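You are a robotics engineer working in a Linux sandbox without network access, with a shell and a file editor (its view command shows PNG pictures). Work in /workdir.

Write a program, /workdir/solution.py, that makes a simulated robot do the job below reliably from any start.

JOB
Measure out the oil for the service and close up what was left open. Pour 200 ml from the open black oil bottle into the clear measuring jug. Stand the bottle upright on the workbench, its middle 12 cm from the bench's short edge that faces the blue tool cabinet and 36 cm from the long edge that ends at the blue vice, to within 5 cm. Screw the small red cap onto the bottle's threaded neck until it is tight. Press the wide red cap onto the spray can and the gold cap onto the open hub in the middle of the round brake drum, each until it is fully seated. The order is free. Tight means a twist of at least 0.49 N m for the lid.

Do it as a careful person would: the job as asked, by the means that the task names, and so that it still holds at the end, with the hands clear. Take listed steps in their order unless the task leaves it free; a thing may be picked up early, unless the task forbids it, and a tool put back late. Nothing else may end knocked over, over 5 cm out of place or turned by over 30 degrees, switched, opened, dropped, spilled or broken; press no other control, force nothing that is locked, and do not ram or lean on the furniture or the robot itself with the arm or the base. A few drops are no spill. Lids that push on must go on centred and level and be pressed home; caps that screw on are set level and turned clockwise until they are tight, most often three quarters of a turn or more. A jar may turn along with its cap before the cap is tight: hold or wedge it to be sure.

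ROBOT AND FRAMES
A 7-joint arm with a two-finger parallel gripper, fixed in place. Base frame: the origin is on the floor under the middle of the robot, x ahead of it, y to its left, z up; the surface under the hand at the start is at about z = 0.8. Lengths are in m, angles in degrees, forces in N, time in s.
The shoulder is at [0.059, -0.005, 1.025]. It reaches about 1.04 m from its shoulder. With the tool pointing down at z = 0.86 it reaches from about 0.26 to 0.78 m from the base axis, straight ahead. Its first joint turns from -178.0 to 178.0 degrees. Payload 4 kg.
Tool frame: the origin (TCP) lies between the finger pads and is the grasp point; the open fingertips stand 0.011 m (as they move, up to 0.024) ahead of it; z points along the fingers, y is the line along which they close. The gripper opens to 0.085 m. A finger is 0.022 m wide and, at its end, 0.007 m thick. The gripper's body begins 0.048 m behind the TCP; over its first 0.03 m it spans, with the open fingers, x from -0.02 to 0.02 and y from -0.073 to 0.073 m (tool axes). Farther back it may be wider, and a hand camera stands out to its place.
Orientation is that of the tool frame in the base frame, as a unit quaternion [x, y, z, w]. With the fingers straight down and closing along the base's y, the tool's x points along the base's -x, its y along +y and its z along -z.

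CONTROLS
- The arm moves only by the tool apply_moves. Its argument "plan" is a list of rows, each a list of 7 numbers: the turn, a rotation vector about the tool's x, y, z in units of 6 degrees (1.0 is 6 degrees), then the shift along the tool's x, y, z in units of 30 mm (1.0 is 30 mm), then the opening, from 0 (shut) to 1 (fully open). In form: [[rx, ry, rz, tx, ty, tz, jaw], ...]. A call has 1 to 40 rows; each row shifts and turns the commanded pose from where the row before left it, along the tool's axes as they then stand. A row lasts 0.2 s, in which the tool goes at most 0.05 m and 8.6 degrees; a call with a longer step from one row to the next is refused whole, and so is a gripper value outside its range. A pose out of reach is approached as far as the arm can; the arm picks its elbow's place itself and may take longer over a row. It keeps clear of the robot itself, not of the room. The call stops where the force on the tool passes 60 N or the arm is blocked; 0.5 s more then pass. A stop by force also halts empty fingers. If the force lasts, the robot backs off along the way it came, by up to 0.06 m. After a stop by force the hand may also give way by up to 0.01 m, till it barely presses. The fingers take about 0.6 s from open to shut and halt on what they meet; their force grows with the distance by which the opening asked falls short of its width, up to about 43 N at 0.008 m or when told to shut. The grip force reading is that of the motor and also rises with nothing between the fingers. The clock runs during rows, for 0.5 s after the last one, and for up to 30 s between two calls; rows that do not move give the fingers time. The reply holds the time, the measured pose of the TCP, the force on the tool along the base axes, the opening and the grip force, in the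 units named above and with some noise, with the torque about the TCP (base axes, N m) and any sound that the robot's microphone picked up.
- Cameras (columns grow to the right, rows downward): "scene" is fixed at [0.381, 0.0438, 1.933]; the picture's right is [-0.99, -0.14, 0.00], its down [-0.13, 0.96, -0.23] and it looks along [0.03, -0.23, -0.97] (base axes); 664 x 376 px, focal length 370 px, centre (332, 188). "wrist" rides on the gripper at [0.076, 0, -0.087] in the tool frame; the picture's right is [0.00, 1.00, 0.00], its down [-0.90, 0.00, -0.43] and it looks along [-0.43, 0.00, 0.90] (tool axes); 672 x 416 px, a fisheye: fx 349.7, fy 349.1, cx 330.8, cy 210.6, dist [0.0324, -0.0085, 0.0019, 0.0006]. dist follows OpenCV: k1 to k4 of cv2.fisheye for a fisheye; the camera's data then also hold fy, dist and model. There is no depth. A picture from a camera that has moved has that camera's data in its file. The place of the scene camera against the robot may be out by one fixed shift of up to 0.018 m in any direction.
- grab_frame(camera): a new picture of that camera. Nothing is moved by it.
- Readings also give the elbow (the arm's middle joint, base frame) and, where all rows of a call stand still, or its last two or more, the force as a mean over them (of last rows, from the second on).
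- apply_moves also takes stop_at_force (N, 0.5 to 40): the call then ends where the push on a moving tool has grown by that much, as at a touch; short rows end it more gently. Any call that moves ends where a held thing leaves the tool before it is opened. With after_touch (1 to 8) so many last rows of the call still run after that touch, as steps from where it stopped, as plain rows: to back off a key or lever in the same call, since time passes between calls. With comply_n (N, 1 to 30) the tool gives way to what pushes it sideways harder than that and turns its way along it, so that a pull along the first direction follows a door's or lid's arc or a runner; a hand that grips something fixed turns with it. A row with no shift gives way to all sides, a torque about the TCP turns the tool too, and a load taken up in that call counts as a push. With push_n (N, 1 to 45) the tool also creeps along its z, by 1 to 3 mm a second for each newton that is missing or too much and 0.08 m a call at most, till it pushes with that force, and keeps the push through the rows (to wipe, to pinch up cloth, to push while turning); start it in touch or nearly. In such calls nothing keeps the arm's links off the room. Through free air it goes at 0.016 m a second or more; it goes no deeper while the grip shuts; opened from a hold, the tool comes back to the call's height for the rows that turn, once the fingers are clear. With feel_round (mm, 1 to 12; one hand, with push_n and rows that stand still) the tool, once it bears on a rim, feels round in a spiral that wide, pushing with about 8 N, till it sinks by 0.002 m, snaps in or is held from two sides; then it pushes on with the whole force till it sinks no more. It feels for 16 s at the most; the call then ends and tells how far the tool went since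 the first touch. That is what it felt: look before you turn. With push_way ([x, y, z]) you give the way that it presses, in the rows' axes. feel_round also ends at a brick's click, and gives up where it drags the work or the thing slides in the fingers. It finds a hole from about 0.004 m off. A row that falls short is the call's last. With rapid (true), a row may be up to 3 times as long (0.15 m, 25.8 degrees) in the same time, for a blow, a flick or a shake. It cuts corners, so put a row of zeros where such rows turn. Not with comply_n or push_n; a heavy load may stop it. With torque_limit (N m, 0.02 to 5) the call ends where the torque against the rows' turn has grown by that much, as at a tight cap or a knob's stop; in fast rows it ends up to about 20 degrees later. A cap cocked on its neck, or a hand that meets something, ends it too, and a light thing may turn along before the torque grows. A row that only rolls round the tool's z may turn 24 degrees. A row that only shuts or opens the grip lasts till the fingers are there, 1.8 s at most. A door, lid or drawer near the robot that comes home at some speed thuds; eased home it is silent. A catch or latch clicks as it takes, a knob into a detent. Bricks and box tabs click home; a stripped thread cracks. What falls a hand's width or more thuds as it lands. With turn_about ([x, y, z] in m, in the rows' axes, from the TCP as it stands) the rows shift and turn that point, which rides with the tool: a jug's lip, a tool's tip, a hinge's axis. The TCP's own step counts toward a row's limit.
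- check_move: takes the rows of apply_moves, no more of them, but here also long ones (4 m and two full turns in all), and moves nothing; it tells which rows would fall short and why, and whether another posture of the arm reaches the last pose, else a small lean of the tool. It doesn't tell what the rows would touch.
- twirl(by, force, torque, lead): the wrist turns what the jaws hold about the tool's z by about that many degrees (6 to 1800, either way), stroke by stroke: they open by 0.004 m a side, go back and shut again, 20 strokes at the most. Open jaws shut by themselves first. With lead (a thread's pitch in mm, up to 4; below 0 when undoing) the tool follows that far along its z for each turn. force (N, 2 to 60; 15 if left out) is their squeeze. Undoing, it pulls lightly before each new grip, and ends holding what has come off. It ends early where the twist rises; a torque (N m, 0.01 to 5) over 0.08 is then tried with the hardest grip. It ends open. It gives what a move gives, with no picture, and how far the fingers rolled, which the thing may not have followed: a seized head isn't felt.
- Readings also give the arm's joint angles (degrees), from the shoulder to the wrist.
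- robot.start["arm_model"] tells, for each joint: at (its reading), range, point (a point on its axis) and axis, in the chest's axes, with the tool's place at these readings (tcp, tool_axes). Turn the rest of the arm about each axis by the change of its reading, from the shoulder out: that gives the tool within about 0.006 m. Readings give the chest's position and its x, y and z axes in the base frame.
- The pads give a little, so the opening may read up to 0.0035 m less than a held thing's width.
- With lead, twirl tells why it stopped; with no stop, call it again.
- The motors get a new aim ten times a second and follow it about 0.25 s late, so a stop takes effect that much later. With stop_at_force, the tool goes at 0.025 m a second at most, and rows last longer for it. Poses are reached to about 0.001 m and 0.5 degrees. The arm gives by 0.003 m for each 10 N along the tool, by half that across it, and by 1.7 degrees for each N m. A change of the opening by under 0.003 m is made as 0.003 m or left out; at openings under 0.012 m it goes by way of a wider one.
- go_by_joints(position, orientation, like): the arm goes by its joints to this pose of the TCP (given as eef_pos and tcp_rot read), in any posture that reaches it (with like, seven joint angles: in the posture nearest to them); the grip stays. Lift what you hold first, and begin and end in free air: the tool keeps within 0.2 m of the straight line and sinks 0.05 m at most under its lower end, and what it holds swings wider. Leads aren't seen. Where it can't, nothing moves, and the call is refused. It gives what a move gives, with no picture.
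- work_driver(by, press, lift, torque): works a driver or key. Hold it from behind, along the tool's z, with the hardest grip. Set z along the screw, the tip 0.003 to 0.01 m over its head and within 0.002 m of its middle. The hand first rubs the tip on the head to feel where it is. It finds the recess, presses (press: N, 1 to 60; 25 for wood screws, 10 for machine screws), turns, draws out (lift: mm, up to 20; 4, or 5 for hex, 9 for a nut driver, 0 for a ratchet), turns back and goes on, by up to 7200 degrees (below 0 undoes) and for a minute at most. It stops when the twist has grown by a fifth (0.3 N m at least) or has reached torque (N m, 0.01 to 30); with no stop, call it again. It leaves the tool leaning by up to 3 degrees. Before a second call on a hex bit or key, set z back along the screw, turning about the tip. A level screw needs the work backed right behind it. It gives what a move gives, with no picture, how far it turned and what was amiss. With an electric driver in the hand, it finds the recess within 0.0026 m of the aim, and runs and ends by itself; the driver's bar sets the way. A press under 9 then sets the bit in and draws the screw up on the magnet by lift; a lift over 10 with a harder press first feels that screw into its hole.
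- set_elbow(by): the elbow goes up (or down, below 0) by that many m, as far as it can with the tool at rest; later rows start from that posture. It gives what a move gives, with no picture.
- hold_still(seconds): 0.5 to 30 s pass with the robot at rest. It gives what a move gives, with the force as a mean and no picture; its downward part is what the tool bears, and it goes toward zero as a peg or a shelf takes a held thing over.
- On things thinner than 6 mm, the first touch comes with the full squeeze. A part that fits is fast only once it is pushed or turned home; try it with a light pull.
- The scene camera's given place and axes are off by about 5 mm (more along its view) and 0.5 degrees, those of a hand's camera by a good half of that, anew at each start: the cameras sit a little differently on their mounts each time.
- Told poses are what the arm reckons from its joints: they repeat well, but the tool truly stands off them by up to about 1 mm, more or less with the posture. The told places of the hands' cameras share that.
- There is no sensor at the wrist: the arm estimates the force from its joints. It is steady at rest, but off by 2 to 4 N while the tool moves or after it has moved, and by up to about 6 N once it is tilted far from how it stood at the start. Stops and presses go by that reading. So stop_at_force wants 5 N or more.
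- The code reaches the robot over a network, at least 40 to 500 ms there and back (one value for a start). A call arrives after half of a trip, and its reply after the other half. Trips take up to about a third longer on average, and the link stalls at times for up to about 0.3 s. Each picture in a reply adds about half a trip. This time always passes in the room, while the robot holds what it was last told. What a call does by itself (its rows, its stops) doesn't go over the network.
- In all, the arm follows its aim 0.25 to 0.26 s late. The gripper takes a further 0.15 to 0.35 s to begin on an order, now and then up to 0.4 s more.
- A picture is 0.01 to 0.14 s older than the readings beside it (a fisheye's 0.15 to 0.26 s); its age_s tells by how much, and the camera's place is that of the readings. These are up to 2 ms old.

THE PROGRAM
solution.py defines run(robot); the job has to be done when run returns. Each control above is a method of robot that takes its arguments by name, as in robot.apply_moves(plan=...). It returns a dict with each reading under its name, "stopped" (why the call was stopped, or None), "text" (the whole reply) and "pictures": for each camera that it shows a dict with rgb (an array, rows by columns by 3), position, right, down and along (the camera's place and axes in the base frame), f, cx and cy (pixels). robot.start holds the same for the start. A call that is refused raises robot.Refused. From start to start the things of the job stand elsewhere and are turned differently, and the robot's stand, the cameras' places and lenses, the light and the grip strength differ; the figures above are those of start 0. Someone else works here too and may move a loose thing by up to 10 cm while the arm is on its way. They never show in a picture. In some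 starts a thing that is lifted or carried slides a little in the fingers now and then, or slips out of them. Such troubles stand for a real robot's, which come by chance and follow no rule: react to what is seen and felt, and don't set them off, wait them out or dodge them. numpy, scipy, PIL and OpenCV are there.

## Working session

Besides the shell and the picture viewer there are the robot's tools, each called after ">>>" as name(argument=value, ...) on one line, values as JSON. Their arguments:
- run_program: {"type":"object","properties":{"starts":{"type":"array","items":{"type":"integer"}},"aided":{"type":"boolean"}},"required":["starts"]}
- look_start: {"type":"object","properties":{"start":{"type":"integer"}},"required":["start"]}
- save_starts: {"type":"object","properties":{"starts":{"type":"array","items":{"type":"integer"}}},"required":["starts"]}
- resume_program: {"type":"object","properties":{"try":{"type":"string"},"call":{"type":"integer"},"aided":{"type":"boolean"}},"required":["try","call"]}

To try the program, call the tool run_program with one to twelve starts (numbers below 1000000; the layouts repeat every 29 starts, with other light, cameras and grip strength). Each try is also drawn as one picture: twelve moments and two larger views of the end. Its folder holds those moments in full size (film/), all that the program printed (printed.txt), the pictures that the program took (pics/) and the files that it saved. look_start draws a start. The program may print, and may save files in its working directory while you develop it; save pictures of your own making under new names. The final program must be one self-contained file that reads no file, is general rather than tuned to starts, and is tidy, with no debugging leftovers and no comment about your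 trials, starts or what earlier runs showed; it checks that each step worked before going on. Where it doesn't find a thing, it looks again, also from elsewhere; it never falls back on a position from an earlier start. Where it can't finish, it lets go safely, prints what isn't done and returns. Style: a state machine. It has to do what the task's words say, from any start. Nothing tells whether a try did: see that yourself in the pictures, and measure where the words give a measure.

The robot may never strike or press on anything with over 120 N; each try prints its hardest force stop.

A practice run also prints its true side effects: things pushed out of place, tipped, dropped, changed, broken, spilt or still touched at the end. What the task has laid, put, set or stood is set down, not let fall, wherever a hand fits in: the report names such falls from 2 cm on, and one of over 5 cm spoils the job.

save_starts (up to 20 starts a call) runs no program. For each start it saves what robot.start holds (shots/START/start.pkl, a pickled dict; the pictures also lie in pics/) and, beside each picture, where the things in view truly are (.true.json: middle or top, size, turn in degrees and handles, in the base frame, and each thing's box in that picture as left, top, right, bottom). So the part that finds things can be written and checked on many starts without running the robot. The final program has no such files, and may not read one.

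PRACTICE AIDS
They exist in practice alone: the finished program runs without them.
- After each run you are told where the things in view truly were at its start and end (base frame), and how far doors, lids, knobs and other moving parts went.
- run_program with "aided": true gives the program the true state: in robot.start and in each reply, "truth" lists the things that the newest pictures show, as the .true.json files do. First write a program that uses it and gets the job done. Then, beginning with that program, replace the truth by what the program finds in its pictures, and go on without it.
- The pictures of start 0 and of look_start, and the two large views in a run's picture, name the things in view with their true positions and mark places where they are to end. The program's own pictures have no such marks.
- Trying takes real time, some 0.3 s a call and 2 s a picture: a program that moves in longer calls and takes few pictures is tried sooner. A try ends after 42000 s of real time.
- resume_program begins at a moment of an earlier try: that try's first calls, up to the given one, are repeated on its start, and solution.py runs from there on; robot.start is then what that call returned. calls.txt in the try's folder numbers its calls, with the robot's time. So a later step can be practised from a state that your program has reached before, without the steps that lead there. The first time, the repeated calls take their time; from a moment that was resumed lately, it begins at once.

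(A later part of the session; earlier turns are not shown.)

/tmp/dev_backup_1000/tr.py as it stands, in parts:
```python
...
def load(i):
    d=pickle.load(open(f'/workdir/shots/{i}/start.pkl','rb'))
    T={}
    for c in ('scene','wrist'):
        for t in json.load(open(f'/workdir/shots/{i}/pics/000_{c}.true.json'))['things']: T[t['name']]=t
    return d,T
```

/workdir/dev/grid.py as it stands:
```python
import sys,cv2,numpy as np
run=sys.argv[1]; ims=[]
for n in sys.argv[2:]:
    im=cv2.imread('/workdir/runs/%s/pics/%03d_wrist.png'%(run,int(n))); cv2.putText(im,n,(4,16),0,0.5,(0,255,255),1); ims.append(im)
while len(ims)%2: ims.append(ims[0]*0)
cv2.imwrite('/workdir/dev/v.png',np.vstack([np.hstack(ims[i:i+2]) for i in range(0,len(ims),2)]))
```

>>> run_program(starts=[4,7,11,19], aided=true)

```text
start 4: the program ran to its end; ended at 634 s after 305 calls; force stops 0; side effects: none; picture: runs/064_start4/film.png
truly, at the start (base frame, m): motor oil bottle middle [0.354, 0.281, 0.911], turned 173.0 degrees; measuring jug middle [0.357, 0.444, 0.872], turned 167.0 degrees; workbench top top [0.55, 0.33, 0.8], turned 180.0 degrees; penetrating oil can middle [0.715, 0.306, 0.881], turned 126.0 degrees; brake drum middle [0.718, -0.076, 0.834], turned 61.0 degrees; vice jaw middle [0.24, -0.1, 0.87], slid to -0.0 (shut 0.0, open 0.08); lid middle [0.43, 0.01, 0.811], turned 180.0 degrees; spark plug middle [0.49, 0.12, 0.843], turned -166.0 degrees; grease cap middle [0.53, -0.11, 0.815], turned 180.0 degrees; vice screw bar middle [0.165, -0.1, 0.846], turned to -0.0 degrees (shut 0.0, open 200.0); mower cylinder head middle [0.49, 0.12, 0.818], turned -166.0 degrees; wheel nut middle [0.67, -0.09, 0.856], turned 61.0 degrees; wheel nut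 middle [0.704, -0.028, 0.856], turned 61.0 degrees
truly, at the end (base frame, m): motor oil bottle middle [0.354, 0.281, 0.911], turned 173.0 degrees; measuring jug middle [0.357, 0.444, 0.872], turned 167.0 degrees; workbench top top [0.55, 0.33, 0.8], turned 180.0 degrees; penetrating oil can middle [0.715, 0.303, 0.881], turned 125.0 degrees; brake drum middle [0.718, -0.076, 0.834], turned 61.0 degrees; lid middle [0.715, 0.303, 0.953], turned 32.0 degrees; spark plug middle [0.49, 0.12, 0.843], turned -166.0 degrees; mower cylinder head middle [0.49, 0.12, 0.818], turned -166.0 degrees; thick extension bar middle [0.822, 0.272, 0.807], turned -168.0 degrees
truly, parts that move: vice jaw slides from 0 (shut) to 80 (open) mm: -0 at the start, -0 to -0 on the way, -0 at the end; vice screw bar turns from 0 (shut) to 200 (open) degrees: -0 at the start, -0 to -0 on the way, -0 at the end; first side latch turns from 0 (shut) to 80 (open) degrees: 55 at the start, 55 to 55 on the way, 55 at the end
set_cap: EXP dropped
fetch_cap: the arm was stopped on its way: the held thing left the tool; the commanded pose is now the measured one
set_cap: EXP dropped
fetch_cap: the fingers don't hold the wide cap
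set_cap: EXP dropped

start 7: the program ran to its end; ended at 589 s after 247 calls; force stops 0; side effects: none; picture: runs/064_start7/film.png
truly, at the start (base frame, m): motor oil bottle middle [0.307, 0.288, 0.911], turned -94.0 degrees; measuring jug middle [0.585, 0.35, 0.872], turned 122.0 degrees; workbench top top [0.6, 0.28, 0.8], turned 180.0 degrees; penetrating oil can middle [0.788, 0.256, 0.881], turned 109.0 degrees; brake drum middle [0.801, -0.109, 0.834], turned 132.0 degrees; spark plug middle [0.54, 0.07, 0.843], turned -166.0 degrees; mower cylinder head middle [0.54, 0.07, 0.818], turned -166.0 degrees
truly, at the end (base frame, m): motor oil bottle middle [0.307, 0.288, 0.911], turned -94.0 degrees; measuring jug middle [0.585, 0.35, 0.872], turned 122.0 degrees; workbench top top [0.6, 0.28, 0.8], turned 180.0 degrees; penetrating oil can middle [0.788, 0.256, 0.881], turned 109.0 degrees; brake drum middle [0.801, -0.109, 0.834], turned 132.0 degrees; spark plug middle [0.54, 0.07, 0.843], turned -166.0 degrees; lid middle [0.48, -0.04, 0.811], turned 180.0 degrees
truly, parts that move: vice jaw slides from 0 (shut) to 80 (open) mm: -0 at the start, -0 to -0 on the way, -0 at the end; first side latch turns from 0 (shut) to 80 (open) degrees: 55 at the start, 55 to 55 on the way, 55 at the end; vice screw bar turns from 0 (shut) to 200 (open) degrees: -0 at the start, -0 to -0 on the way, -0 at the end
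set_cap: EXP dropped
set_cap: EXP dropped
fetch_cap: the hand can't get at the wide cap
fetch_cap: the hand can't get at the wide cap
fetch_cap: the hand can't get at the wide cap
fetch_cap: the hand can't get at the wide cap
Not done: the wide cap is not pressed home on the spray can

start 11: the program ran to its end; ended at 677 s after 328 calls; force stops 0; side effects: none; picture: runs/064_start11/film.png
truly, at the start (base frame, m): motor oil bottle middle [0.201, 0.365, 0.911], turned -137.0 degrees; measuring jug middle [0.233, 0.56, 0.872], turned -38.0 degrees; workbench top top [0.297, 0.552, 0.8], turned -135.0 degrees; penetrating oil can middle [0.521, 0.458, 0.881], turned 127.0 degrees; brake drum middle [0.756, 0.445, 0.834], turned 126.0 degrees
truly, at the end (base frame, m): motor oil bottle middle [0.201, 0.365, 0.911], turned -137.0 degrees; measuring jug middle [0.233, 0.56, 0.872], turned -38.0 degrees; workbench top top [0.297, 0.552, 0.8], turned -135.0 degrees; penetrating oil can middle [0.521, 0.458, 0.881], turned 127.0 degrees; brake drum middle [0.756, 0.445, 0.834], turned 126.0 degrees; vice jaw middle [0.382, 0.028, 0.87], slid to -0.0 (shut 0.0, open 0.08)
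truly, parts that move: vice jaw slides from 0 (shut) to 80 (open) mm: -0 at the start, -0 to -0 on the way, -0 at the end; vice screw bar turns from 0 (shut) to 200 (open) degrees: -0 at the start, -0 to -0 on the way, -0 at the end; first side latch turns from 0 (shut) to 80 (open) degrees: 55 at the start, 55 to 55 on the way, 55 at the end; second front latch turns from 0 (shut) to 80 (open) degrees: 55 at the start, 55 to 55 on the way, 55 at the end
set_cap: EXP dropped
fetch_cap: the wide cap does not stay in place
fetch_cap: the wide cap does not stay in place
fetch_cap: the wide cap does not stay in place
fetch_cap: the wide cap does not stay in place
Not done: the wide cap is not pressed home on the spray can

start 19: the program ran to its end; ended at 520 s after 219 calls; force stops 0; side effects: none; picture: runs/064_start19/film.png
truly, at the start (base frame, m): motor oil bottle middle [0.335, 0.286, 0.911], turned -92.0 degrees; measuring jug middle [0.526, 0.139, 0.872], turned -176.0 degrees; workbench top top [0.6, 0.18, 0.8], turned 180.0 degrees; penetrating oil can middle [0.734, 0.192, 0.881], turned 57.0 degrees; brake drum middle [0.804, -0.201, 0.834], turned 59.0 degrees; spark plug middle [0.54, -0.03, 0.843], turned -166.0 degrees; mower cylinder head middle [0.54, -0.03, 0.818], turned -166.0 degrees
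truly, at the end (base frame, m): motor oil bottle middle [0.335, 0.286, 0.911], turned -92.0 degrees; measuring jug middle [0.526, 0.139, 0.872], turned -176.0 degrees; workbench top top [0.6, 0.18, 0.8], turned 180.0 degrees; penetrating oil can middle [0.731, 0.191, 0.881], turned 57.0 degrees; brake drum middle [0.804, -0.201, 0.834], turned 59.0 degrees; lid middle [0.731, 0.191, 0.953], turned 168.0 degrees; spark plug middle [0.54, -0.03, 0.843], turned -166.0 degrees; mower cylinder head middle [0.54, -0.03, 0.818], turned -166.0 degrees; steel parts dish middle [0.77, 0.33, 0.821], turned 180.0 degrees
truly, parts that move: vice jaw slides from 0 (shut) to 80 (open) mm: -0 at the start, -0 to -0 on the way, -0 at the end; first side latch turns from 0 (shut) to 80 (open) degrees: 55 at the start, 55 to 55 on the way, 55 at the end; vice screw bar turns from 0 (shut) to 200 (open) degrees: -0 at the start, -0 to -0 on the way, -0 at the end
set_cap: EXP dropped
set_cap: EXP dropped
set_cap: EXP dropped
```

```bash
cd /workdir; for s in 4 7 11 19; do echo "=== $s"; grep -v "refit\|#[0-9]* apply_moves\|choose\|set_down" runs/064_start$s/log.txt | sed "s/survey {.*'can'/survey {'can'/; s/q \[[^]]*\]//" | cut -c1-135 | awk '!/HOLD/ || /wide/' | head -62; done
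```

```text
=== 4
   0.0 #0 survey survey (real 0)
  29.1   v06 survey {'can': [0.715, 0.305], 'wide cap': [0.731, 0.159], 'gold cap': [0.53, -0.11], 'small cap': [0.43, 0.009]} missed [
  29.1 #19 take_cap wide cap (real 49)
  45.5   v07 spot wide cap moved 0.3  tilt 0 err [ 0.4 -1.3] true tilt 0
  51.6   v08 spot wide cap moved 0.0  tilt 0 err [ 0.4 -1.3] true tilt 0
  58.5    HOLD wide cap w 0.0608 F 14.3
  60.0    HOLD wide cap w 0.0608 F 14.6
  60.0      take ['wide cap'] -> 36 w 0.0608 14.6 z 0.8839 lean 15
  60.0 #29 put_down wide cap (real 77)
  60.0 TROUBLE no way found for the arm
  60.0 EXP cannot lay no way found for the arm
  67.3 EXP drop
  68.6 #32 recover wide cap (real 93)
  74.2 #36 survey wide cap (real 97)
 101.0   v14 survey {'can': [0.715, 0.305], 'wide cap': [0.823, 0.169], 'gold cap': [0.53, -0.11], 'small cap': [0.43, 0.009]} missed [
 101.0 #55 take_cap wide cap (real 131)
 113.5   v15 spot wide cap moved 1.0  tilt 0 err [ 1.1 -1.1] true tilt 180
 113.5   v15 spot wide cap moved 2.5  tilt 180 err [-1.4 -1.4] true tilt 180
 113.5 #58 fetch_cap wide cap (real 140)
 122.8   v16 spot wide cap moved 0.8  tilt 180 err [-1.2 -2.2] true tilt 180
 129.3    HOLD wide cap w 0.0608 F 15.6
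 130.8    HOLD wide cap w 0.0608 F 15.6
 130.8      take ['wide cap', np.float64(0.0)] -> 406 w 0.0608 15.6 z 0.8763 lean 55
 130.8 #65 put_down wide cap (real 161)
 133.8    #67 go_by_joints {} [0.7359, 0.14, 0.995] F [-0.4, -0.2, 1.8] w 0.056 heard: thud|stopped: the held thing left the tool; the 
 135.9 TROUBLE the arm was stopped on its way: the held thing left the tool; the commanded pose is now the measured one
 135.9 TROUBLE the arm was stopped on its way: the held thing left the tool; the commanded pose is now the measured one
 135.9 #67 recover wide cap (real 169)
 141.5 #71 survey wide cap (real 173)
 164.5   v22 survey {'can': [0.715, 0.305], 'wide cap': [0.709, 0.185], 'gold cap': [0.53, -0.11], 'small cap': [0.43, 0.009]} missed [
 164.5 #89 take_cap wide cap (real 203)
 177.4   v23 spot wide cap moved 0.7  tilt 0 [0.7083 0.184  0.8   ]
 177.4   v23 spot wide cap moved 2.4  tilt 180 [0.7058 0.1838 0.846 ]
 177.4 #92 fetch_cap wide cap (real 213)
 190.1   v24 spot wide cap moved 1.1  tilt 180 [0.7066 0.183  0.846 ]
 196.5    HOLD wide cap w 0.0608 F 15.1
 197.9    HOLD wide cap w 0.0608 F 15.3
 197.9      take ['wide cap', np.float64(0.0)] -> 404 w 0.0608 15.3 z 0.8756 lean 55
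 197.9 #100 put_down wide cap (real 237)
 218.3 #107 take_cap wide cap (real 263)
 224.1   v25 spot wide cap moved 3.6  tilt 90 err [ 0.4 -0.7] true tilt 90
 224.1 #110 fetch_cap wide cap (real 269)
 237.2   v26 spot wide cap moved 0.6  tilt 90 err [ 0.6 -1.2] true tilt 90
 244.2    HOLD wide cap w 0.0608 F 15.7
 245.6    HOLD wide cap w 0.0608 F 15.2
 245.6      take ['wide cap', np.float64(0.0)] -> 2 w 0.0608 15.2 z 0.8869 lean 35
 245.6 #117 put_down wide cap (real 294)
 261.4 #124 take_cap wide cap (real 313)
 264.9   v27 spot wide cap moved 2.9  tilt 0 err [ 1. -0.] true tilt 0
 264.9   v27 spot wide cap moved 0.1  tilt 0 err [0.9 0. ] true tilt 0
 271.1   v28 spot wide cap moved 0.8  tilt 0 err [ 0.3 -0.4] true tilt 0
 277.4    HOLD wide cap w 0.0605 F 14.0
 278.9    HOLD wide cap w 0.0605 F 14.0
 278.9      take ['wide cap'] -> 47 w 0.0605 14.0 z 0.8825 lean 15
 286.1 EXP drop
 287.3 #137 recover wide cap (real 345)
 288.4    MOVED wide cap [0.602, 0.114, 0.833] (t=287.3) -> [0.59, 0.105, 0.832] yaw -147.0 tilt 90
 289.3 #139 survey wide cap (real 347)
 315.8   v34 survey {'can': [0.715, 0.305], 'wide cap': [0.602, 0.086], 'gold cap': [0.53, -0.11], 'small cap': [0.43, 0.01]} missed []
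 315.8 #158 take_cap wide cap (real 378)
 328.1   v35 spot wide cap moved 1.1  tilt 90 err [-0.8 -0.6] true tilt 90
 328.1 #161 fetch_cap wide cap (real 387)
=== 7
   0.0 #0 survey survey (real 0)
  32.7   v06 survey {'can': [0.787, 0.255], 'wide cap': [0.78, 0.109], 'gold cap': [0.579, -0.16], 'small cap': [0.479, -0.041]} missed
  32.7 #18 take_cap wide cap (real 50)
  50.5   v07 spot wide cap moved 0.9  tilt 0 err [-0.7 -0.9] true tilt 0
  56.5   v08 spot wide cap moved 0.2  tilt 0 err [-0.5 -1. ] true tilt 0
  64.1    HOLD wide cap w 0.0608 F 15.8
  65.8    HOLD wide cap w 0.0608 F 15.4
  65.8      take ['wide cap'] -> 59 w 0.0608 15.4 z 0.8846 lean 25
  65.8 #28 put_down wide cap (real 84)
  65.8 TROUBLE no way found for the arm
  65.8 EXP cannot lay no way found for the arm
  71.7 EXP drop
  73.1 #31 recover wide cap (real 96)
  77.1 #34 survey wide cap (real 99)
 106.5   v14 survey {'can': [0.787, 0.255], 'wide cap': [0.717, 0.167], 'gold cap': [0.579, -0.16], 'small cap': [0.479, -0.04]} missed
 106.5 #53 take_cap wide cap (real 136)
 119.7   v15 spot wide cap moved 0.6  tilt 0 [0.7168 0.1664 0.8   ]
 119.7   v15 spot wide cap moved 2.4  tilt 180 [0.7144 0.1662 0.846 ]
 119.7 #56 fetch_cap wide cap (real 147)
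 133.3   v16 spot wide cap moved 0.5  tilt 180 [0.7148 0.166  0.846 ]
 141.4    HOLD wide cap w 0.0604 F 13.5
 143.1    HOLD wide cap w 0.0604 F 12.6
 143.1      take ['wide cap', np.float64(0.0)] -> 360 w 0.0604 12.6 z 0.8776 lean 45
 143.1 #63 put_down wide cap (real 173)
 162.6 #70 take_cap wide cap (real 204)
 174.1   v17 spot wide cap moved 0.8  tilt 90 err [ 0.  -0.1] true tilt 90
 174.1 #73 fetch_cap wide cap (real 214)
 190.2   v18 spot wide cap moved 0.8  tilt 90 err [ 0.8 -0.5] true tilt 90
 198.9    HOLD wide cap w 0.06 F 14.0
 200.6    HOLD wide cap w 0.06 F 14.5
 200.6      take ['wide cap', np.float64(0.0)] -> 1 w 0.06 14.5 z 0.8867 lean 45
 200.6 #81 put_down wide cap (real 245)
 223.4 #90 take_cap wide cap (real 278)
 231.2   v19 spot wide cap moved 5.1  tilt 0 err [-0.4 -0.3] true tilt 0
 231.2   v19 spot wide cap moved 0.1  tilt 0 err [-0.5 -0.4] true tilt 0
 239.6   v20 spot wide cap moved 0.4  tilt 0 err [-0.2 -0.7] true tilt 0
 247.3    HOLD wide cap w 0.0604 F 14.7
 248.9    HOLD wide cap w 0.06 F 14.2
 248.9      take ['wide cap'] -> 61 w 0.06 14.2 z 0.8835 lean 25
 258.6 EXP drop
 260.2 #104 recover wide cap (real 320)
 264.2 #107 survey wide cap (real 323)
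 294.5   v26 survey {'can': [0.787, 0.255], 'wide cap': [0.825, 0.359], 'gold cap': [0.579, -0.161], 'small cap': [0.479, -0.041]} miss
 294.5 #126 take_cap wide cap (real 356)
 308.6   v27 spot wide cap moved 0.7  tilt 90 err [-0.7 -0.6] true tilt 90
 308.6 #130 fetch_cap wide cap (real 367)
 329.5   v28 spot can moved 0.1  tilt 0 err [-0.7 -1. ] true tilt 0
 329.5 TROUBLE the hand can't get at the wide cap
 329.5 #133 recover wide cap (real 400)
 336.3 #137 survey wide cap (real 405)
 366.2   v34 survey {'can': [0.787, 0.255], 'wide cap': [0.825, 0.359], 'gold cap': [0.579, -0.16], 'small cap': [0.48, -0.04]} missed 
 366.2 #156 take_cap wide cap (real 440)
 380.7   v35 spot wide cap moved 0.7  tilt 90 err [-0.4 -0.5] true tilt 90
 380.7 #160 fetch_cap wide cap (real 451)
 403.1   v36 spot can moved 0.2  tilt 0 err [-0.5 -1.1] true tilt 0
 403.1 TROUBLE the hand can't get at the wide cap
 403.1 #163 recover wide cap (real 489)
 409.9 #167 survey wide cap (real 493)
 438.3   v42 survey {'can': [0.787, 0.255], 'wide cap': [0.825, 0.359], 'gold cap': [0.579, -0.16], 'small cap': [0.479, -0.041]} misse
 438.3 #186 take_cap wide cap (real 525)
 452.1   v43 spot wide cap moved 0.3  tilt 90 err [-0.4 -0.8] true tilt 90
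 452.1 #190 fetch_cap wide cap (real 536)
=== 11
   0.0 #0 survey survey (real 0)
   8.0    REFUSED go_by_joints it found no way there; nothing moved
   8.0    REFUSED go_by_joints it found no way there; nothing moved
   8.0    REFUSED go_by_joints it found no way there; nothing moved
   8.0    REFUSED go_by_joints it found no way there; nothing moved
  32.8   v06 survey {'can': [0.521, 0.457], 'wide cap': [0.544, 0.559], 'gold cap': [0.593, 0.227], 'small cap': [0.438, 0.24]} missed 
  32.8 #24 take_cap wide cap (real 53)
  51.3   v07 spot wide cap moved 0.1  tilt 0 err [ 0.2 -0.5] true tilt 0
  60.8   v08 spot wide cap moved 0.8  tilt 0 err [-0.2 -1.1] true tilt 0
  68.3    HOLD wide cap w 0.0605 F 18.6
  70.1    HOLD wide cap w 0.0605 F 18.3
  70.1      take ['wide cap'] -> 106 w 0.0605 18.3 z 0.8834 lean 45
  70.1 #36 put_down wide cap (real 89)
  91.4 EXP laid
  91.4 #44 take_cap wide cap (real 119)
  99.5   v09 spot wide cap moved 6.9  tilt 90 err [-0.  -0.7] true tilt 90
  99.5 #48 fetch_cap wide cap (real 128)
 124.2   v10 spot wide cap moved 2.1  tilt 90 err [0.1 1.6] true tilt 90
 130.6    MOVED wide cap [0.588, 0.345, 0.833] (t=126.3) -> [0.592, 0.348, 0.832] yaw 132.0 tilt 90
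 132.8    HOLD wide cap w 0.0598 F 17.8
 134.4    HOLD wide cap w 0.0598 F 17.3
 134.4      take ['wide cap', np.float64(0.0)] -> 5 w 0.0598 17.3 z 0.8864 lean 35
 134.4 #55 put_down wide cap (real 174)
 158.8 #64 take_cap wide cap (real 212)
 162.1   v11 spot wide cap moved 1.9  tilt 0 err [ 1.6 -0. ] true tilt 0
 162.1   v11 spot wide cap moved 0.1  tilt 0 err [ 1.5 -0. ] true tilt 0
 168.4   v12 spot wide cap moved 0.8  tilt 0 err [1.7 0.7] true tilt 0
 175.9    HOLD wide cap w 0.0605 F 17.6
 177.6    HOLD wide cap w 0.0605 F 18.7
 177.6      take ['wide cap'] -> 92 w 0.0605 18.7 z 0.8829 lean 35
 189.4 EXP drop
 190.8 #78 recover wide cap (real 255)
 196.4 #82 survey wide cap (real 261)
 216.4    REFUSED go_by_joints it found no way there; nothing moved
 216.4    REFUSED go_by_joints it found no way there; nothing moved
 216.4    REFUSED go_by_joints it found no way there; nothing moved
 216.4    REFUSED go_by_joints it found no way there; nothing moved
 240.5   v18 survey {'can': [0.521, 0.457], 'wide cap': [0.506, 0.369], 'gold cap': [0.594, 0.227], 'small cap': [0.438, 0.241]} missed
 240.5 #111 take_cap wide cap (real 308)
 253.4   v19 spot wide cap moved 1.5  tilt 0 err [4.6 1.1] true tilt 165
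 253.4   v19 spot wide cap moved 2.8  tilt 180 err [ 2.2 -0.3] true tilt 165
 253.4 #114 fetch_cap wide cap (real 318)
 263.3   v20 spot wide cap moved None  tilt 180 err [ 2.2 -0.3] true tilt 165
 269.6   v21 spot wide cap moved 0.1  tilt 180 err [ 2.1 -0.4] true tilt 165
 269.6   v21 spot wide cap moved 0.0  tilt 180 err [ 2.1 -0.4] true tilt 165
 276.2   v22 spot wide cap moved None  tilt 180 err [ 2.1 -0.4] true tilt 165
 282.6   v23 spot wide cap moved 0.2  tilt 180 err [ 1.9 -0.5] true tilt 165
 282.6   v23 spot wide cap moved 0.0  tilt 180 err [ 1.9 -0.5] true tilt 165
 289.4   v24 spot wide cap moved None  tilt 180 err [ 1.9 -0.5] true tilt 165
 295.7   v25 spot wide cap moved 0.1  tilt 180 err [ 1.9 -0.5] true tilt 165
 295.7   v25 spot wide cap moved 0.1  tilt 180 err [ 1.9 -0.5] true tilt 165
 302.4   v26 spot wide cap moved None  tilt 180 err [ 1.9 -0.5] true tilt 165
 308.7   v27 spot wide cap moved 0.1  tilt 180 err [ 2.  -0.4] true tilt 165
 308.7   v27 spot wide cap moved 0.0  tilt 180 err [ 2.  -0.4] true tilt 165
 308.7 TROUBLE the wide cap does not stay in place
 308.7 #138 recover wide cap (real 371)
 315.9 #142 survey wide cap (real 376)
 321.8    REFUSED go_by_joints it found no way there; nothing moved
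 321.8    REFUSED go_by_joints it found no way there; nothing moved
 321.8    REFUSED go_by_joints it found no way there; nothing moved
 321.8    REFUSED go_by_joints it found no way there; nothing moved
 348.0   v33 survey {'can': [0.521, 0.457], 'wide cap': [0.506, 0.368], 'gold cap': [0.593, 0.227], 'small cap': [0.438, 0.241]} missed
=== 19
   0.0 #0 survey survey (real 0)
  30.8   v06 survey {'can': [0.733, 0.19], 'wide cap': [0.78, 0.008], 'gold cap': [0.578, -0.261], 'small cap': [0.479, -0.141]} missed
  30.8 #18 take_cap wide cap (real 45)
  47.7   v07 spot wide cap moved 0.8  tilt 0 err [-1.  -2.1] true tilt 0
  54.3   v08 spot wide cap moved 0.6  tilt 0 err [-0.4 -2.3] true tilt 0
  62.2    HOLD wide cap w 0.0603 F 17.7
  63.8    HOLD wide cap w 0.0603 F 17.4
  63.8      take ['wide cap'] -> 35 w 0.0603 17.4 z 0.8826 lean 15
  63.8 #28 put_down wide cap (real 76)
  63.8 TROUBLE no way found for the arm
  63.8 EXP cannot lay no way found for the arm
  73.0 EXP drop
  74.4 #31 recover wide cap (real 94)
  78.4 #34 survey wide cap (real 97)
 106.2   v14 survey {'can': [0.734, 0.19], 'wide cap': [0.762, 0.108], 'gold cap': [0.578, -0.261], 'small cap': [0.478, -0.14]} missed
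 106.2 #53 take_cap wide cap (real 133)
 119.4   v15 spot wide cap moved 0.4  tilt 0 err [-0.8 -2.1] true tilt 0
 119.4   v15 spot wide cap moved 0.0  tilt 0 err [-0.8 -2.1] true tilt 0
 129.8   v16 spot wide cap moved 0.2  tilt 0 err [-0.6 -2.2] true tilt 0
 137.4    HOLD wide cap w 0.0603 F 17.8
 138.9    HOLD wide cap w 0.0603 F 17.7
 138.9      take ['wide cap'] -> 88 w 0.0603 17.7 z 0.8833 lean 35
 144.4 EXP drop
 145.8 #67 recover wide cap (real 172)
 151.2 #71 survey wide cap (real 177)
 179.8   v22 survey {'can': [0.733, 0.19], 'wide cap': [0.727, -0.056], 'gold cap': [0.578, -0.261], 'small cap': [0.479, -0.141]} miss
 179.8 #90 take_cap wide cap (real 212)
 193.0   v23 spot wide cap moved 0.8  tilt 90 err [-0.4 -0.4] true tilt 90
 193.0 #93 fetch_cap wide cap (real 222)
 206.5   v24 spot wide cap moved 0.9  tilt 90 err [-0.  -1.9] true tilt 90
 214.8    HOLD wide cap w 0.0596 F 16.6
 216.4    HOLD wide cap w 0.0596 F 15.8
 216.4      take ['wide cap', np.float64(0.0)] -> 3 w 0.0596 15.8 z 0.8885 lean 0
 216.4 #100 put_down wide cap (real 248)
 232.4 #106 take_cap wide cap (real 269)
 241.7   v25 spot wide cap moved 1.7  tilt 90 err [-1.  -1.2] true tilt 90
 241.7 #109 fetch_cap wide cap (real 277)
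 255.5   v26 spot wide cap moved 2.1  tilt 90 err [ 1.2 -0.4] true tilt 90
 263.8    HOLD wide cap w 0.0596 F 17.0
 265.3    HOLD wide cap w 0.0596 F 16.7
 265.3      take ['wide cap', np.float64(0.0)] -> 1 w 0.0596 16.7 z 0.8879 lean 45
 265.3 #116 put_down wide cap (real 303)
 284.6 #123 take_cap wide cap (real 328)
 292.0   v27 spot wide cap moved 0.3  tilt 0 err [-1.7 -1. ] true tilt 0
 292.0   v27 spot wide cap moved 0.1  tilt 0 err [-1.6 -1. ] true tilt 0
 298.6   v28 spot wide cap moved 0.4  tilt 0 err [-1.4 -1.3] true tilt 0
 306.2    HOLD wide cap w 0.0603 F 18.5
 307.8    HOLD wide cap w 0.0603 F 18.1
 307.8      take ['wide cap'] -> 33 w 0.0603 18.1 z 0.8826 lean 15
 317.5 EXP drop
 318.9 #136 recover wide cap (real 367)
 322.7 #139 survey wide cap (real 371)
 322.7    MOVED wide cap [0.516, 0.058, 0.833] (t=318.9) -> [0.379, 0.054, 0.833] yaw -178.0 tilt 90
 351.8   v34 survey {'can': [0.733, 0.19], 'wide cap': [0.379, 0.031], 'gold cap': [0.578, -0.261], 'small cap': [0.479, -0.141]} misse
 351.8 #158 take_cap wide cap (real 404)
 364.0   v35 spot wide cap moved 0.4  tilt 90 err [ 0.1 -0.2] true tilt 90
 364.0 #161 fetch_cap wide cap (real 413)
 378.0   v36 spot wide cap moved 1.5  tilt 90 err [-0.7  1. ] true tilt 90
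 386.6    HOLD wide cap w 0.0603 F 17.4
 388.2    HOLD wide cap w 0.0603 F 17.1
 388.2      take ['wide cap', np.float64(0.0)] -> 12 w 0.0603 17.1 z 0.89 lean 0
 388.2 #168 put_down wide cap (real 438)
```

```bash
cd /workdir; for s in 4 19; do echo "=== $s"; grep -v "refit\|#[0-9]* apply_moves\|choose\|set_down" runs/064_start$s/log.txt | sed "s/survey {.*'can'/survey {'can'/; s/q \[[^]]*\]//" | cut -c1-135 | tail -n +62 | grep -v "spot\|HOLD.*0.06" | head -40; done; python3 dev/grid.py 064_start7 27 28; cp dev/v.png dev/v0.png; python3 dev/grid.py 064_start11 19 20; python3 -c "
from PIL import Image
a,b=Image.open('/workdir/dev/v0.png'),Image.open('/workdir/dev/v.png'); W=Image.new('RGB',(max(a.width,b.width),a.height+b.height)); W.paste(a,(0,0)); W.paste(b,(0,a.height)); W.save('/workdir/dev/v.png'); print(W.size)"
```

```text
=== 4
 328.1 #161 fetch_cap wide cap (real 387)
 357.2    HOLD wide cap w 0.0408 F 7.5
 357.2 TROUBLE the fingers don't hold the wide cap
 357.2 #167 recover wide cap (real 422)
 367.0    MOVED wide cap [0.608, 0.083, 0.836] (t=366.2) -> [0.587, 0.114, 0.823] yaw 174.0 tilt 180
 369.9 #178 survey wide cap (real 439)
 399.5   v43 survey {'can': [0.715, 0.305], 'wide cap': [0.587, 0.113], 'gold cap': [0.53, -0.11], 'small cap': [0.43, 0.01]} missed []
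 399.5 #197 take_cap wide cap (real 475)
 412.2 #200 fetch_cap wide cap (real 485)
 433.2      take ['wide cap', np.float64(0.0)] -> 61 w 0.0605 16.9 z 0.8796 lean 35
 433.2 #208 put_down wide cap (real 506)
 449.0 #214 take_cap wide cap (real 526)
 457.6 #218 fetch_cap wide cap (real 534)
 479.4      take ['wide cap', np.float64(0.0)] -> 2 w 0.0605 13.6 z 0.8863 lean 35
 479.4 #225 put_down wide cap (real 559)
 499.9 #231 take_cap wide cap (real 584)
 518.9      take ['wide cap'] -> 68 w 0.0608 15.3 z 0.8826 lean 25
 525.7 EXP drop
 526.9 #245 recover wide cap (real 616)
 532.0 #249 survey wide cap (real 620)
 557.5   v55 survey {'can': [0.715, 0.305], 'wide cap': [0.763, 0.242], 'gold cap': [0.53, -0.11], 'small cap': [0.43, 0.01]} missed []
 557.5 #268 take_cap wide cap (real 650)
 588.4      take ['wide cap'] -> 89 w 0.0605 15.2 z 0.8835 lean 35
 588.4 #280 set_cap wide cap (real 675)
 609.4 #291 check_cap wide cap (real 703)
 615.3 #294 press_cap wide cap (real 708)
 628.7 #301 check_cap wide cap (real 720)
 632.2 #304 finish wide cap (real 724)
 634.4 end: calls 305 real 725 s todo [] failures {'wide cap': 2}
=== 19
 388.2 #168 put_down wide cap (real 438)
 408.0 #176 take_cap wide cap (real 461)
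 414.1 #179 fetch_cap wide cap (real 467)
 439.0    HOLD wide cap w 0.0596 F 16.6
 440.6    HOLD wide cap w 0.0596 F 16.2
 440.6      take ['wide cap', np.float64(0.0)] -> 15 w 0.0596 16.2 z 0.8869 lean 45
 440.6 #187 put_down wide cap (real 499)
 460.0 #194 take_cap wide cap (real 526)
 486.2    HOLD wide cap w 0.0596 F 17.0
 488.5    HOLD wide cap w 0.0596 F 16.4
 488.5      take ['wide cap'] -> 43 w 0.0596 16.4 z 0.8819 lean 15
 488.5 #204 set_cap wide cap (real 552)
 513.1 #215 check_cap wide cap (real 584)
 517.9 #218 finish wide cap (real 588)
 520.3 end: calls 219 real 590 s todo [] failures {'wide cap': 2}
(1206, 1608)[ WARN:0@0.026] global loadsave.cpp:275 findDecoder imread_('/workdir/runs/064_start7/pics/028_wrist.png'): can't open/read file: check file path/integrity
Traceback (most recent call last):
  File "/workdir/dev/grid.py", line 6, in <module>
    cv2.imwrite('/workdir/dev/v.png',np.vstack([np.hstack(ims[i:i+2]) for i in range(0,len(ims),2)]))
                                                ~~~~~~~~~^^^^^^^^^^^^
ValueError: all the input arrays must have same number of dimensions, but the array at index 0 has 3 dimension(s) and the array at index 1 has 1 dimension(s)
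[ WARN:0@0.012] global loadsave.cpp:275 findDecoder imread_('/workdir/runs/064_start11/pics/019_wrist.png'): can't open/read file: check file path/integrity
[ WARN:0@0.012] global loadsave.cpp:275 findDecoder imread_('/workdir/runs/064_start11/pics/020_wrist.png'): can't open/read file: check file path/integrity
Traceback (most recent call last):
  File "/workdir/dev/grid.py", line 6, in <module>
    cv2.imwrite('/workdir/dev/v.png',np.vstack([np.hstack(ims[i:i+2]) for i in range(0,len(ims),2)]))
    ~~~~~~~~~~~^^^^^^^^^^^^^^^^^^^^^^^^^^^^^^^^^^^^^^^^^^^^^^^^^^^^^^^^^^^^^^^^^^^^^^^^^^^^^^^^^^^^^^
cv2.error: OpenCV(4.12.0) :-1: error: (-5:Bad argument) in function 'imwrite'
> Overload resolution failed:
>  - img data type = object is not supported
>  - Expected Ptr<cv::UMat> for argument 'img'
```

View /workdir/dev/v.png

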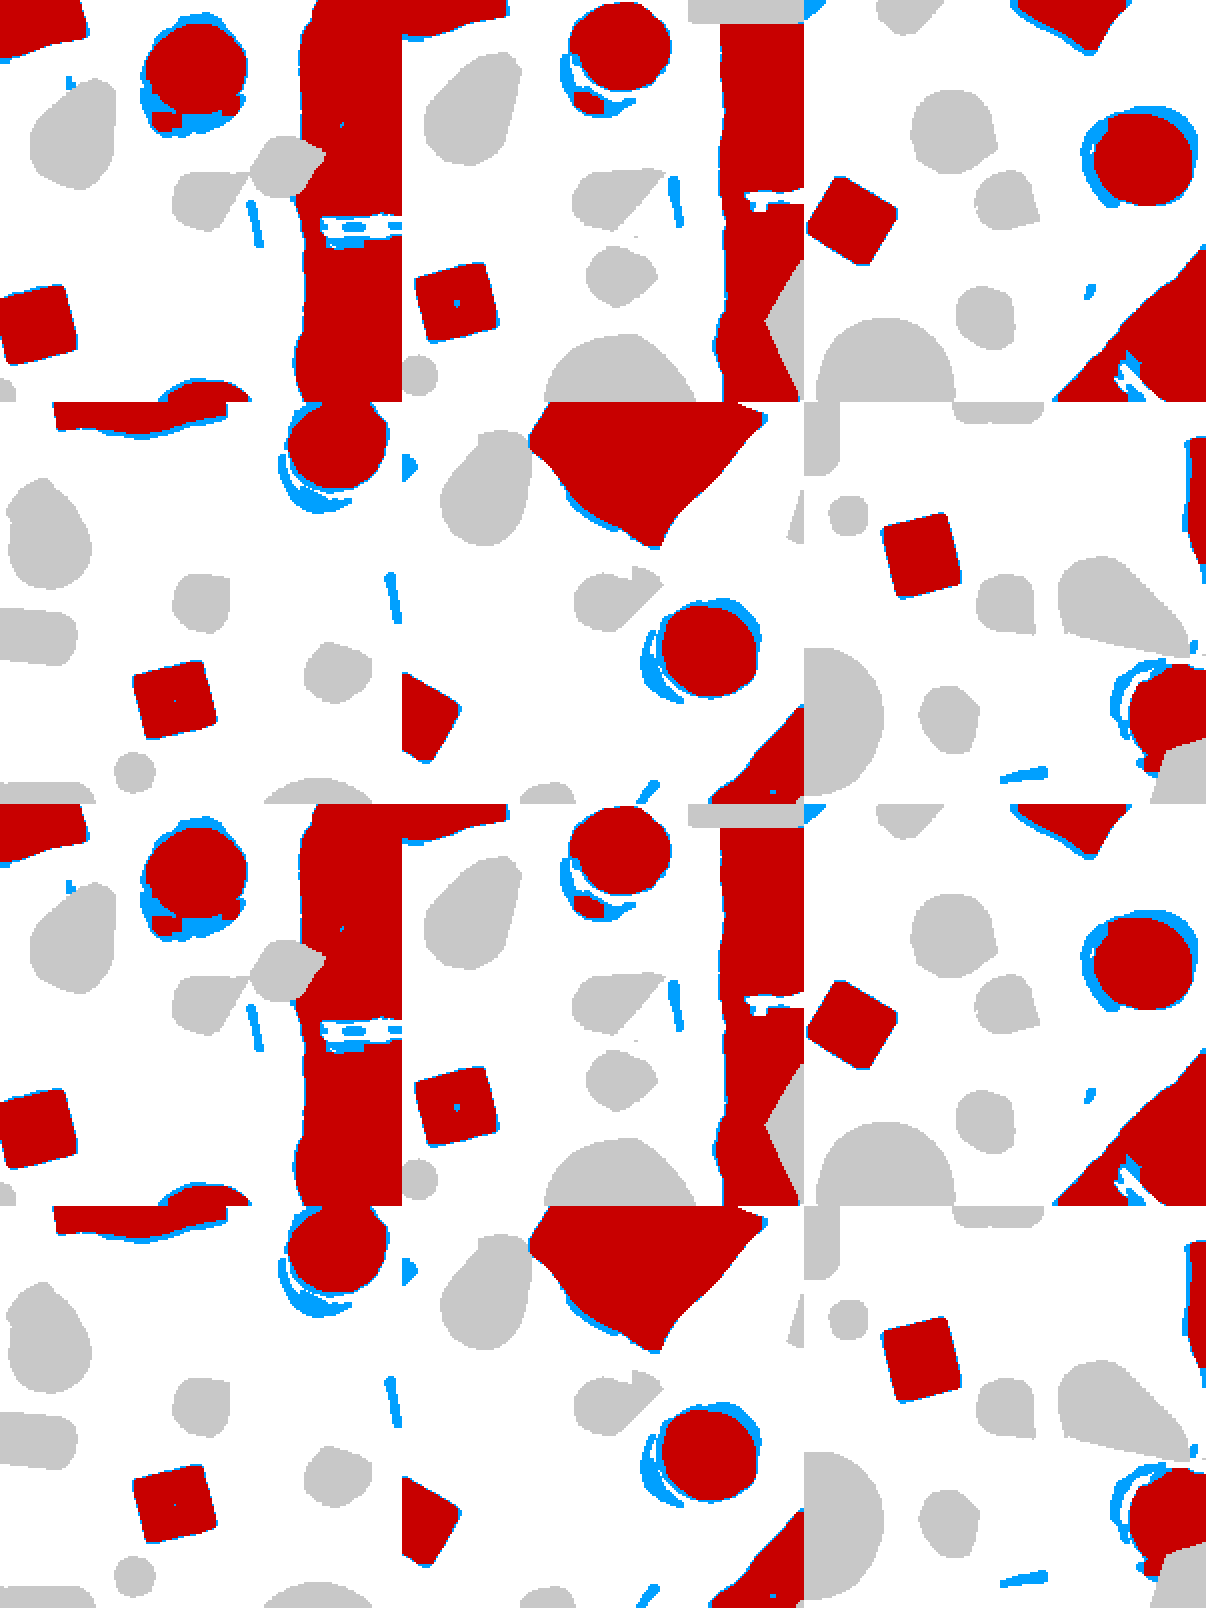

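```bash
cd /workdir/dev; cat > pv.py <<'EOF'
# usage: pv.py run:n run:n ...  -> v.png
import sys,pickle,cv2,numpy as np
ims=[pickle.load(open('/workdir/runs/%s/v%02d.pkl'%(a.split(':')[0],int(a.split(':')[1])),'rb'))['pic']['rgb'][...,::-1] for a in sys.argv[1:]]
if len(ims)%2: ims.append(0*ims[0])
cv2.imwrite('/workdir/dev/v.png',np.vstack([np.hstack(ims[i:i+2]) for i in range(0,len(ims),2)]))
EOF
python3 pv.py 064_start7:27 064_start4:35 064_start11:19 064_start11:20
```

```text
(no output)
```

View /workdir/dev/v.png

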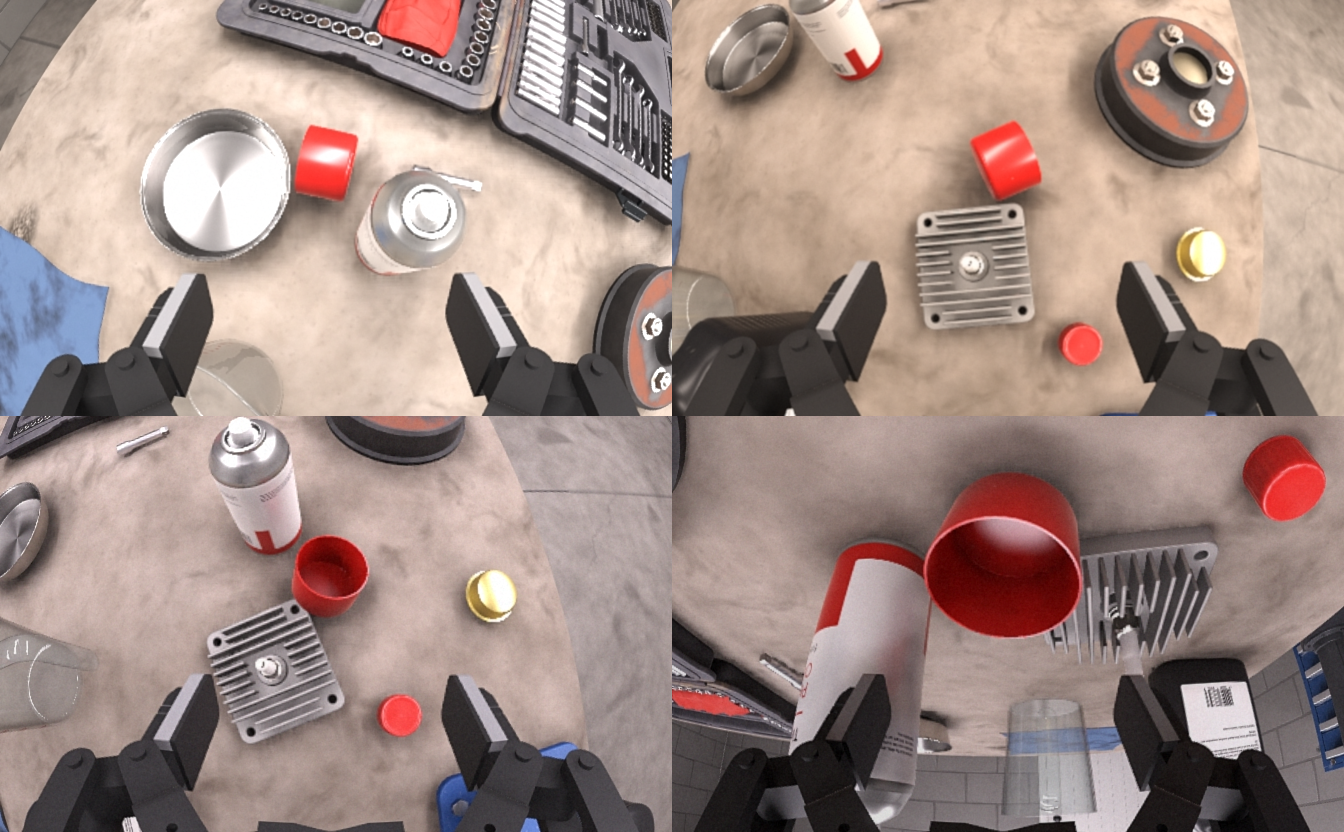

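```bash
cd /workdir; wc -l dev/p[0-9]_*.py; cat dev/build.sh; grep -n "def \|^class " dev/p6_job.py
```

```text
   110 dev/p1_geometry.py
   357 dev/p2_motion.py
   192 dev/p3_view.py
   327 dev/p4_find.py
   331 dev/p5_eye.py
   803 dev/p6_job.py
  2120 total
#!/bin/bash
# usage: build.sh [extra files]  -> /workdir/solution.py
cd /workdir/dev && cat p[0-9]_*.py "$@" > ../solution.py && python3 -m py_compile ../solution.py
10:class Gauge:
13:    def __init__(self, poured=0.0, left=None):
21:    def excess(self, tilt):
25:    def flow(self, tilt):
28:    def advance(self, tilt, time):
35:    def weigh(self, newtons):
39:    def misfits(self):
42:    def end_rest(self):
45:    def weights(self):
50:    def poured(self, tilt, ahead):
54:    def head(self, tilt):
57:    def remains(self):
60:    def tilt_for(self, excess):
103:def top_grip(name, azimuth, lean):
111:def side_grip(end, pitch):
116:def tip_grip(name, tilt, azimuth, lean, width):
123:def tipped(jug, way, side, tilt):
131:def standing(grip, foot, azimuth):
136:def as_load(name, pose):
143:def ways_to_take(name, pose, grips, back=0.0):
153:def ways_down(poses, grip):
160:def ways_to_pour(jug, grip):
168:class Job:
171:    def __init__(self, robot):
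181:    def run(self):
195:    def survey(self):
206:    def choose(self):
218:    def recover(self):
235:    def finish(self):
240:    def take_cap(self):
263:    def fetch_cap(self):
293:    def return_can(self):
302:    def set_cap(self):
333:    def check_cap(self):
345:    def press_cap(self):
369:    def run_down(self):
391:    def wedge(self):
435:    def check_bottle(self):
441:    def take_bottle(self):
463:    def find_jug(self):
483:    def aim(self):
499:    def pour(self):
525:    def stand_bottle(self):
529:    def check_oil(self):
542:    def goal(self):
545:    def goal_poses(self):
551:    def spare_poses(self, name):
562:    def ways_onto(self, seat, grip):
573:    def taking(self, name):
578:    def price_of_taking(self, name, pose, grips, costs, back=0.0):
583:    def take(self, name, grips, costs, hold, back=0.0, lift=0.05):
613:    def can_is_aside(self):
616:    def shift_can(self, name, grips, costs, distances):
639:    def shift(self, name, poses, costs):
665:    def count(self, move, most, complaint):
671:    def check_hold(self, name, hold):
675:    def hold(self, name, pose):
680:    def let_go(self):
684:    def watch_load(self, name):
692:    def unload(self, name):
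708:    def put_down(self, name, poses, costs):
729:    def set_down(self, name, down):
738:    def lower_onto_seat(self, home):
756:    def fit_to_pour(self):
761:    def tilt(self):
764:    def tip(self, end):
770:    def twist(self, by, **options):
775:    def tighten(self, snug, vice_axes):
802:def run(robot):
```

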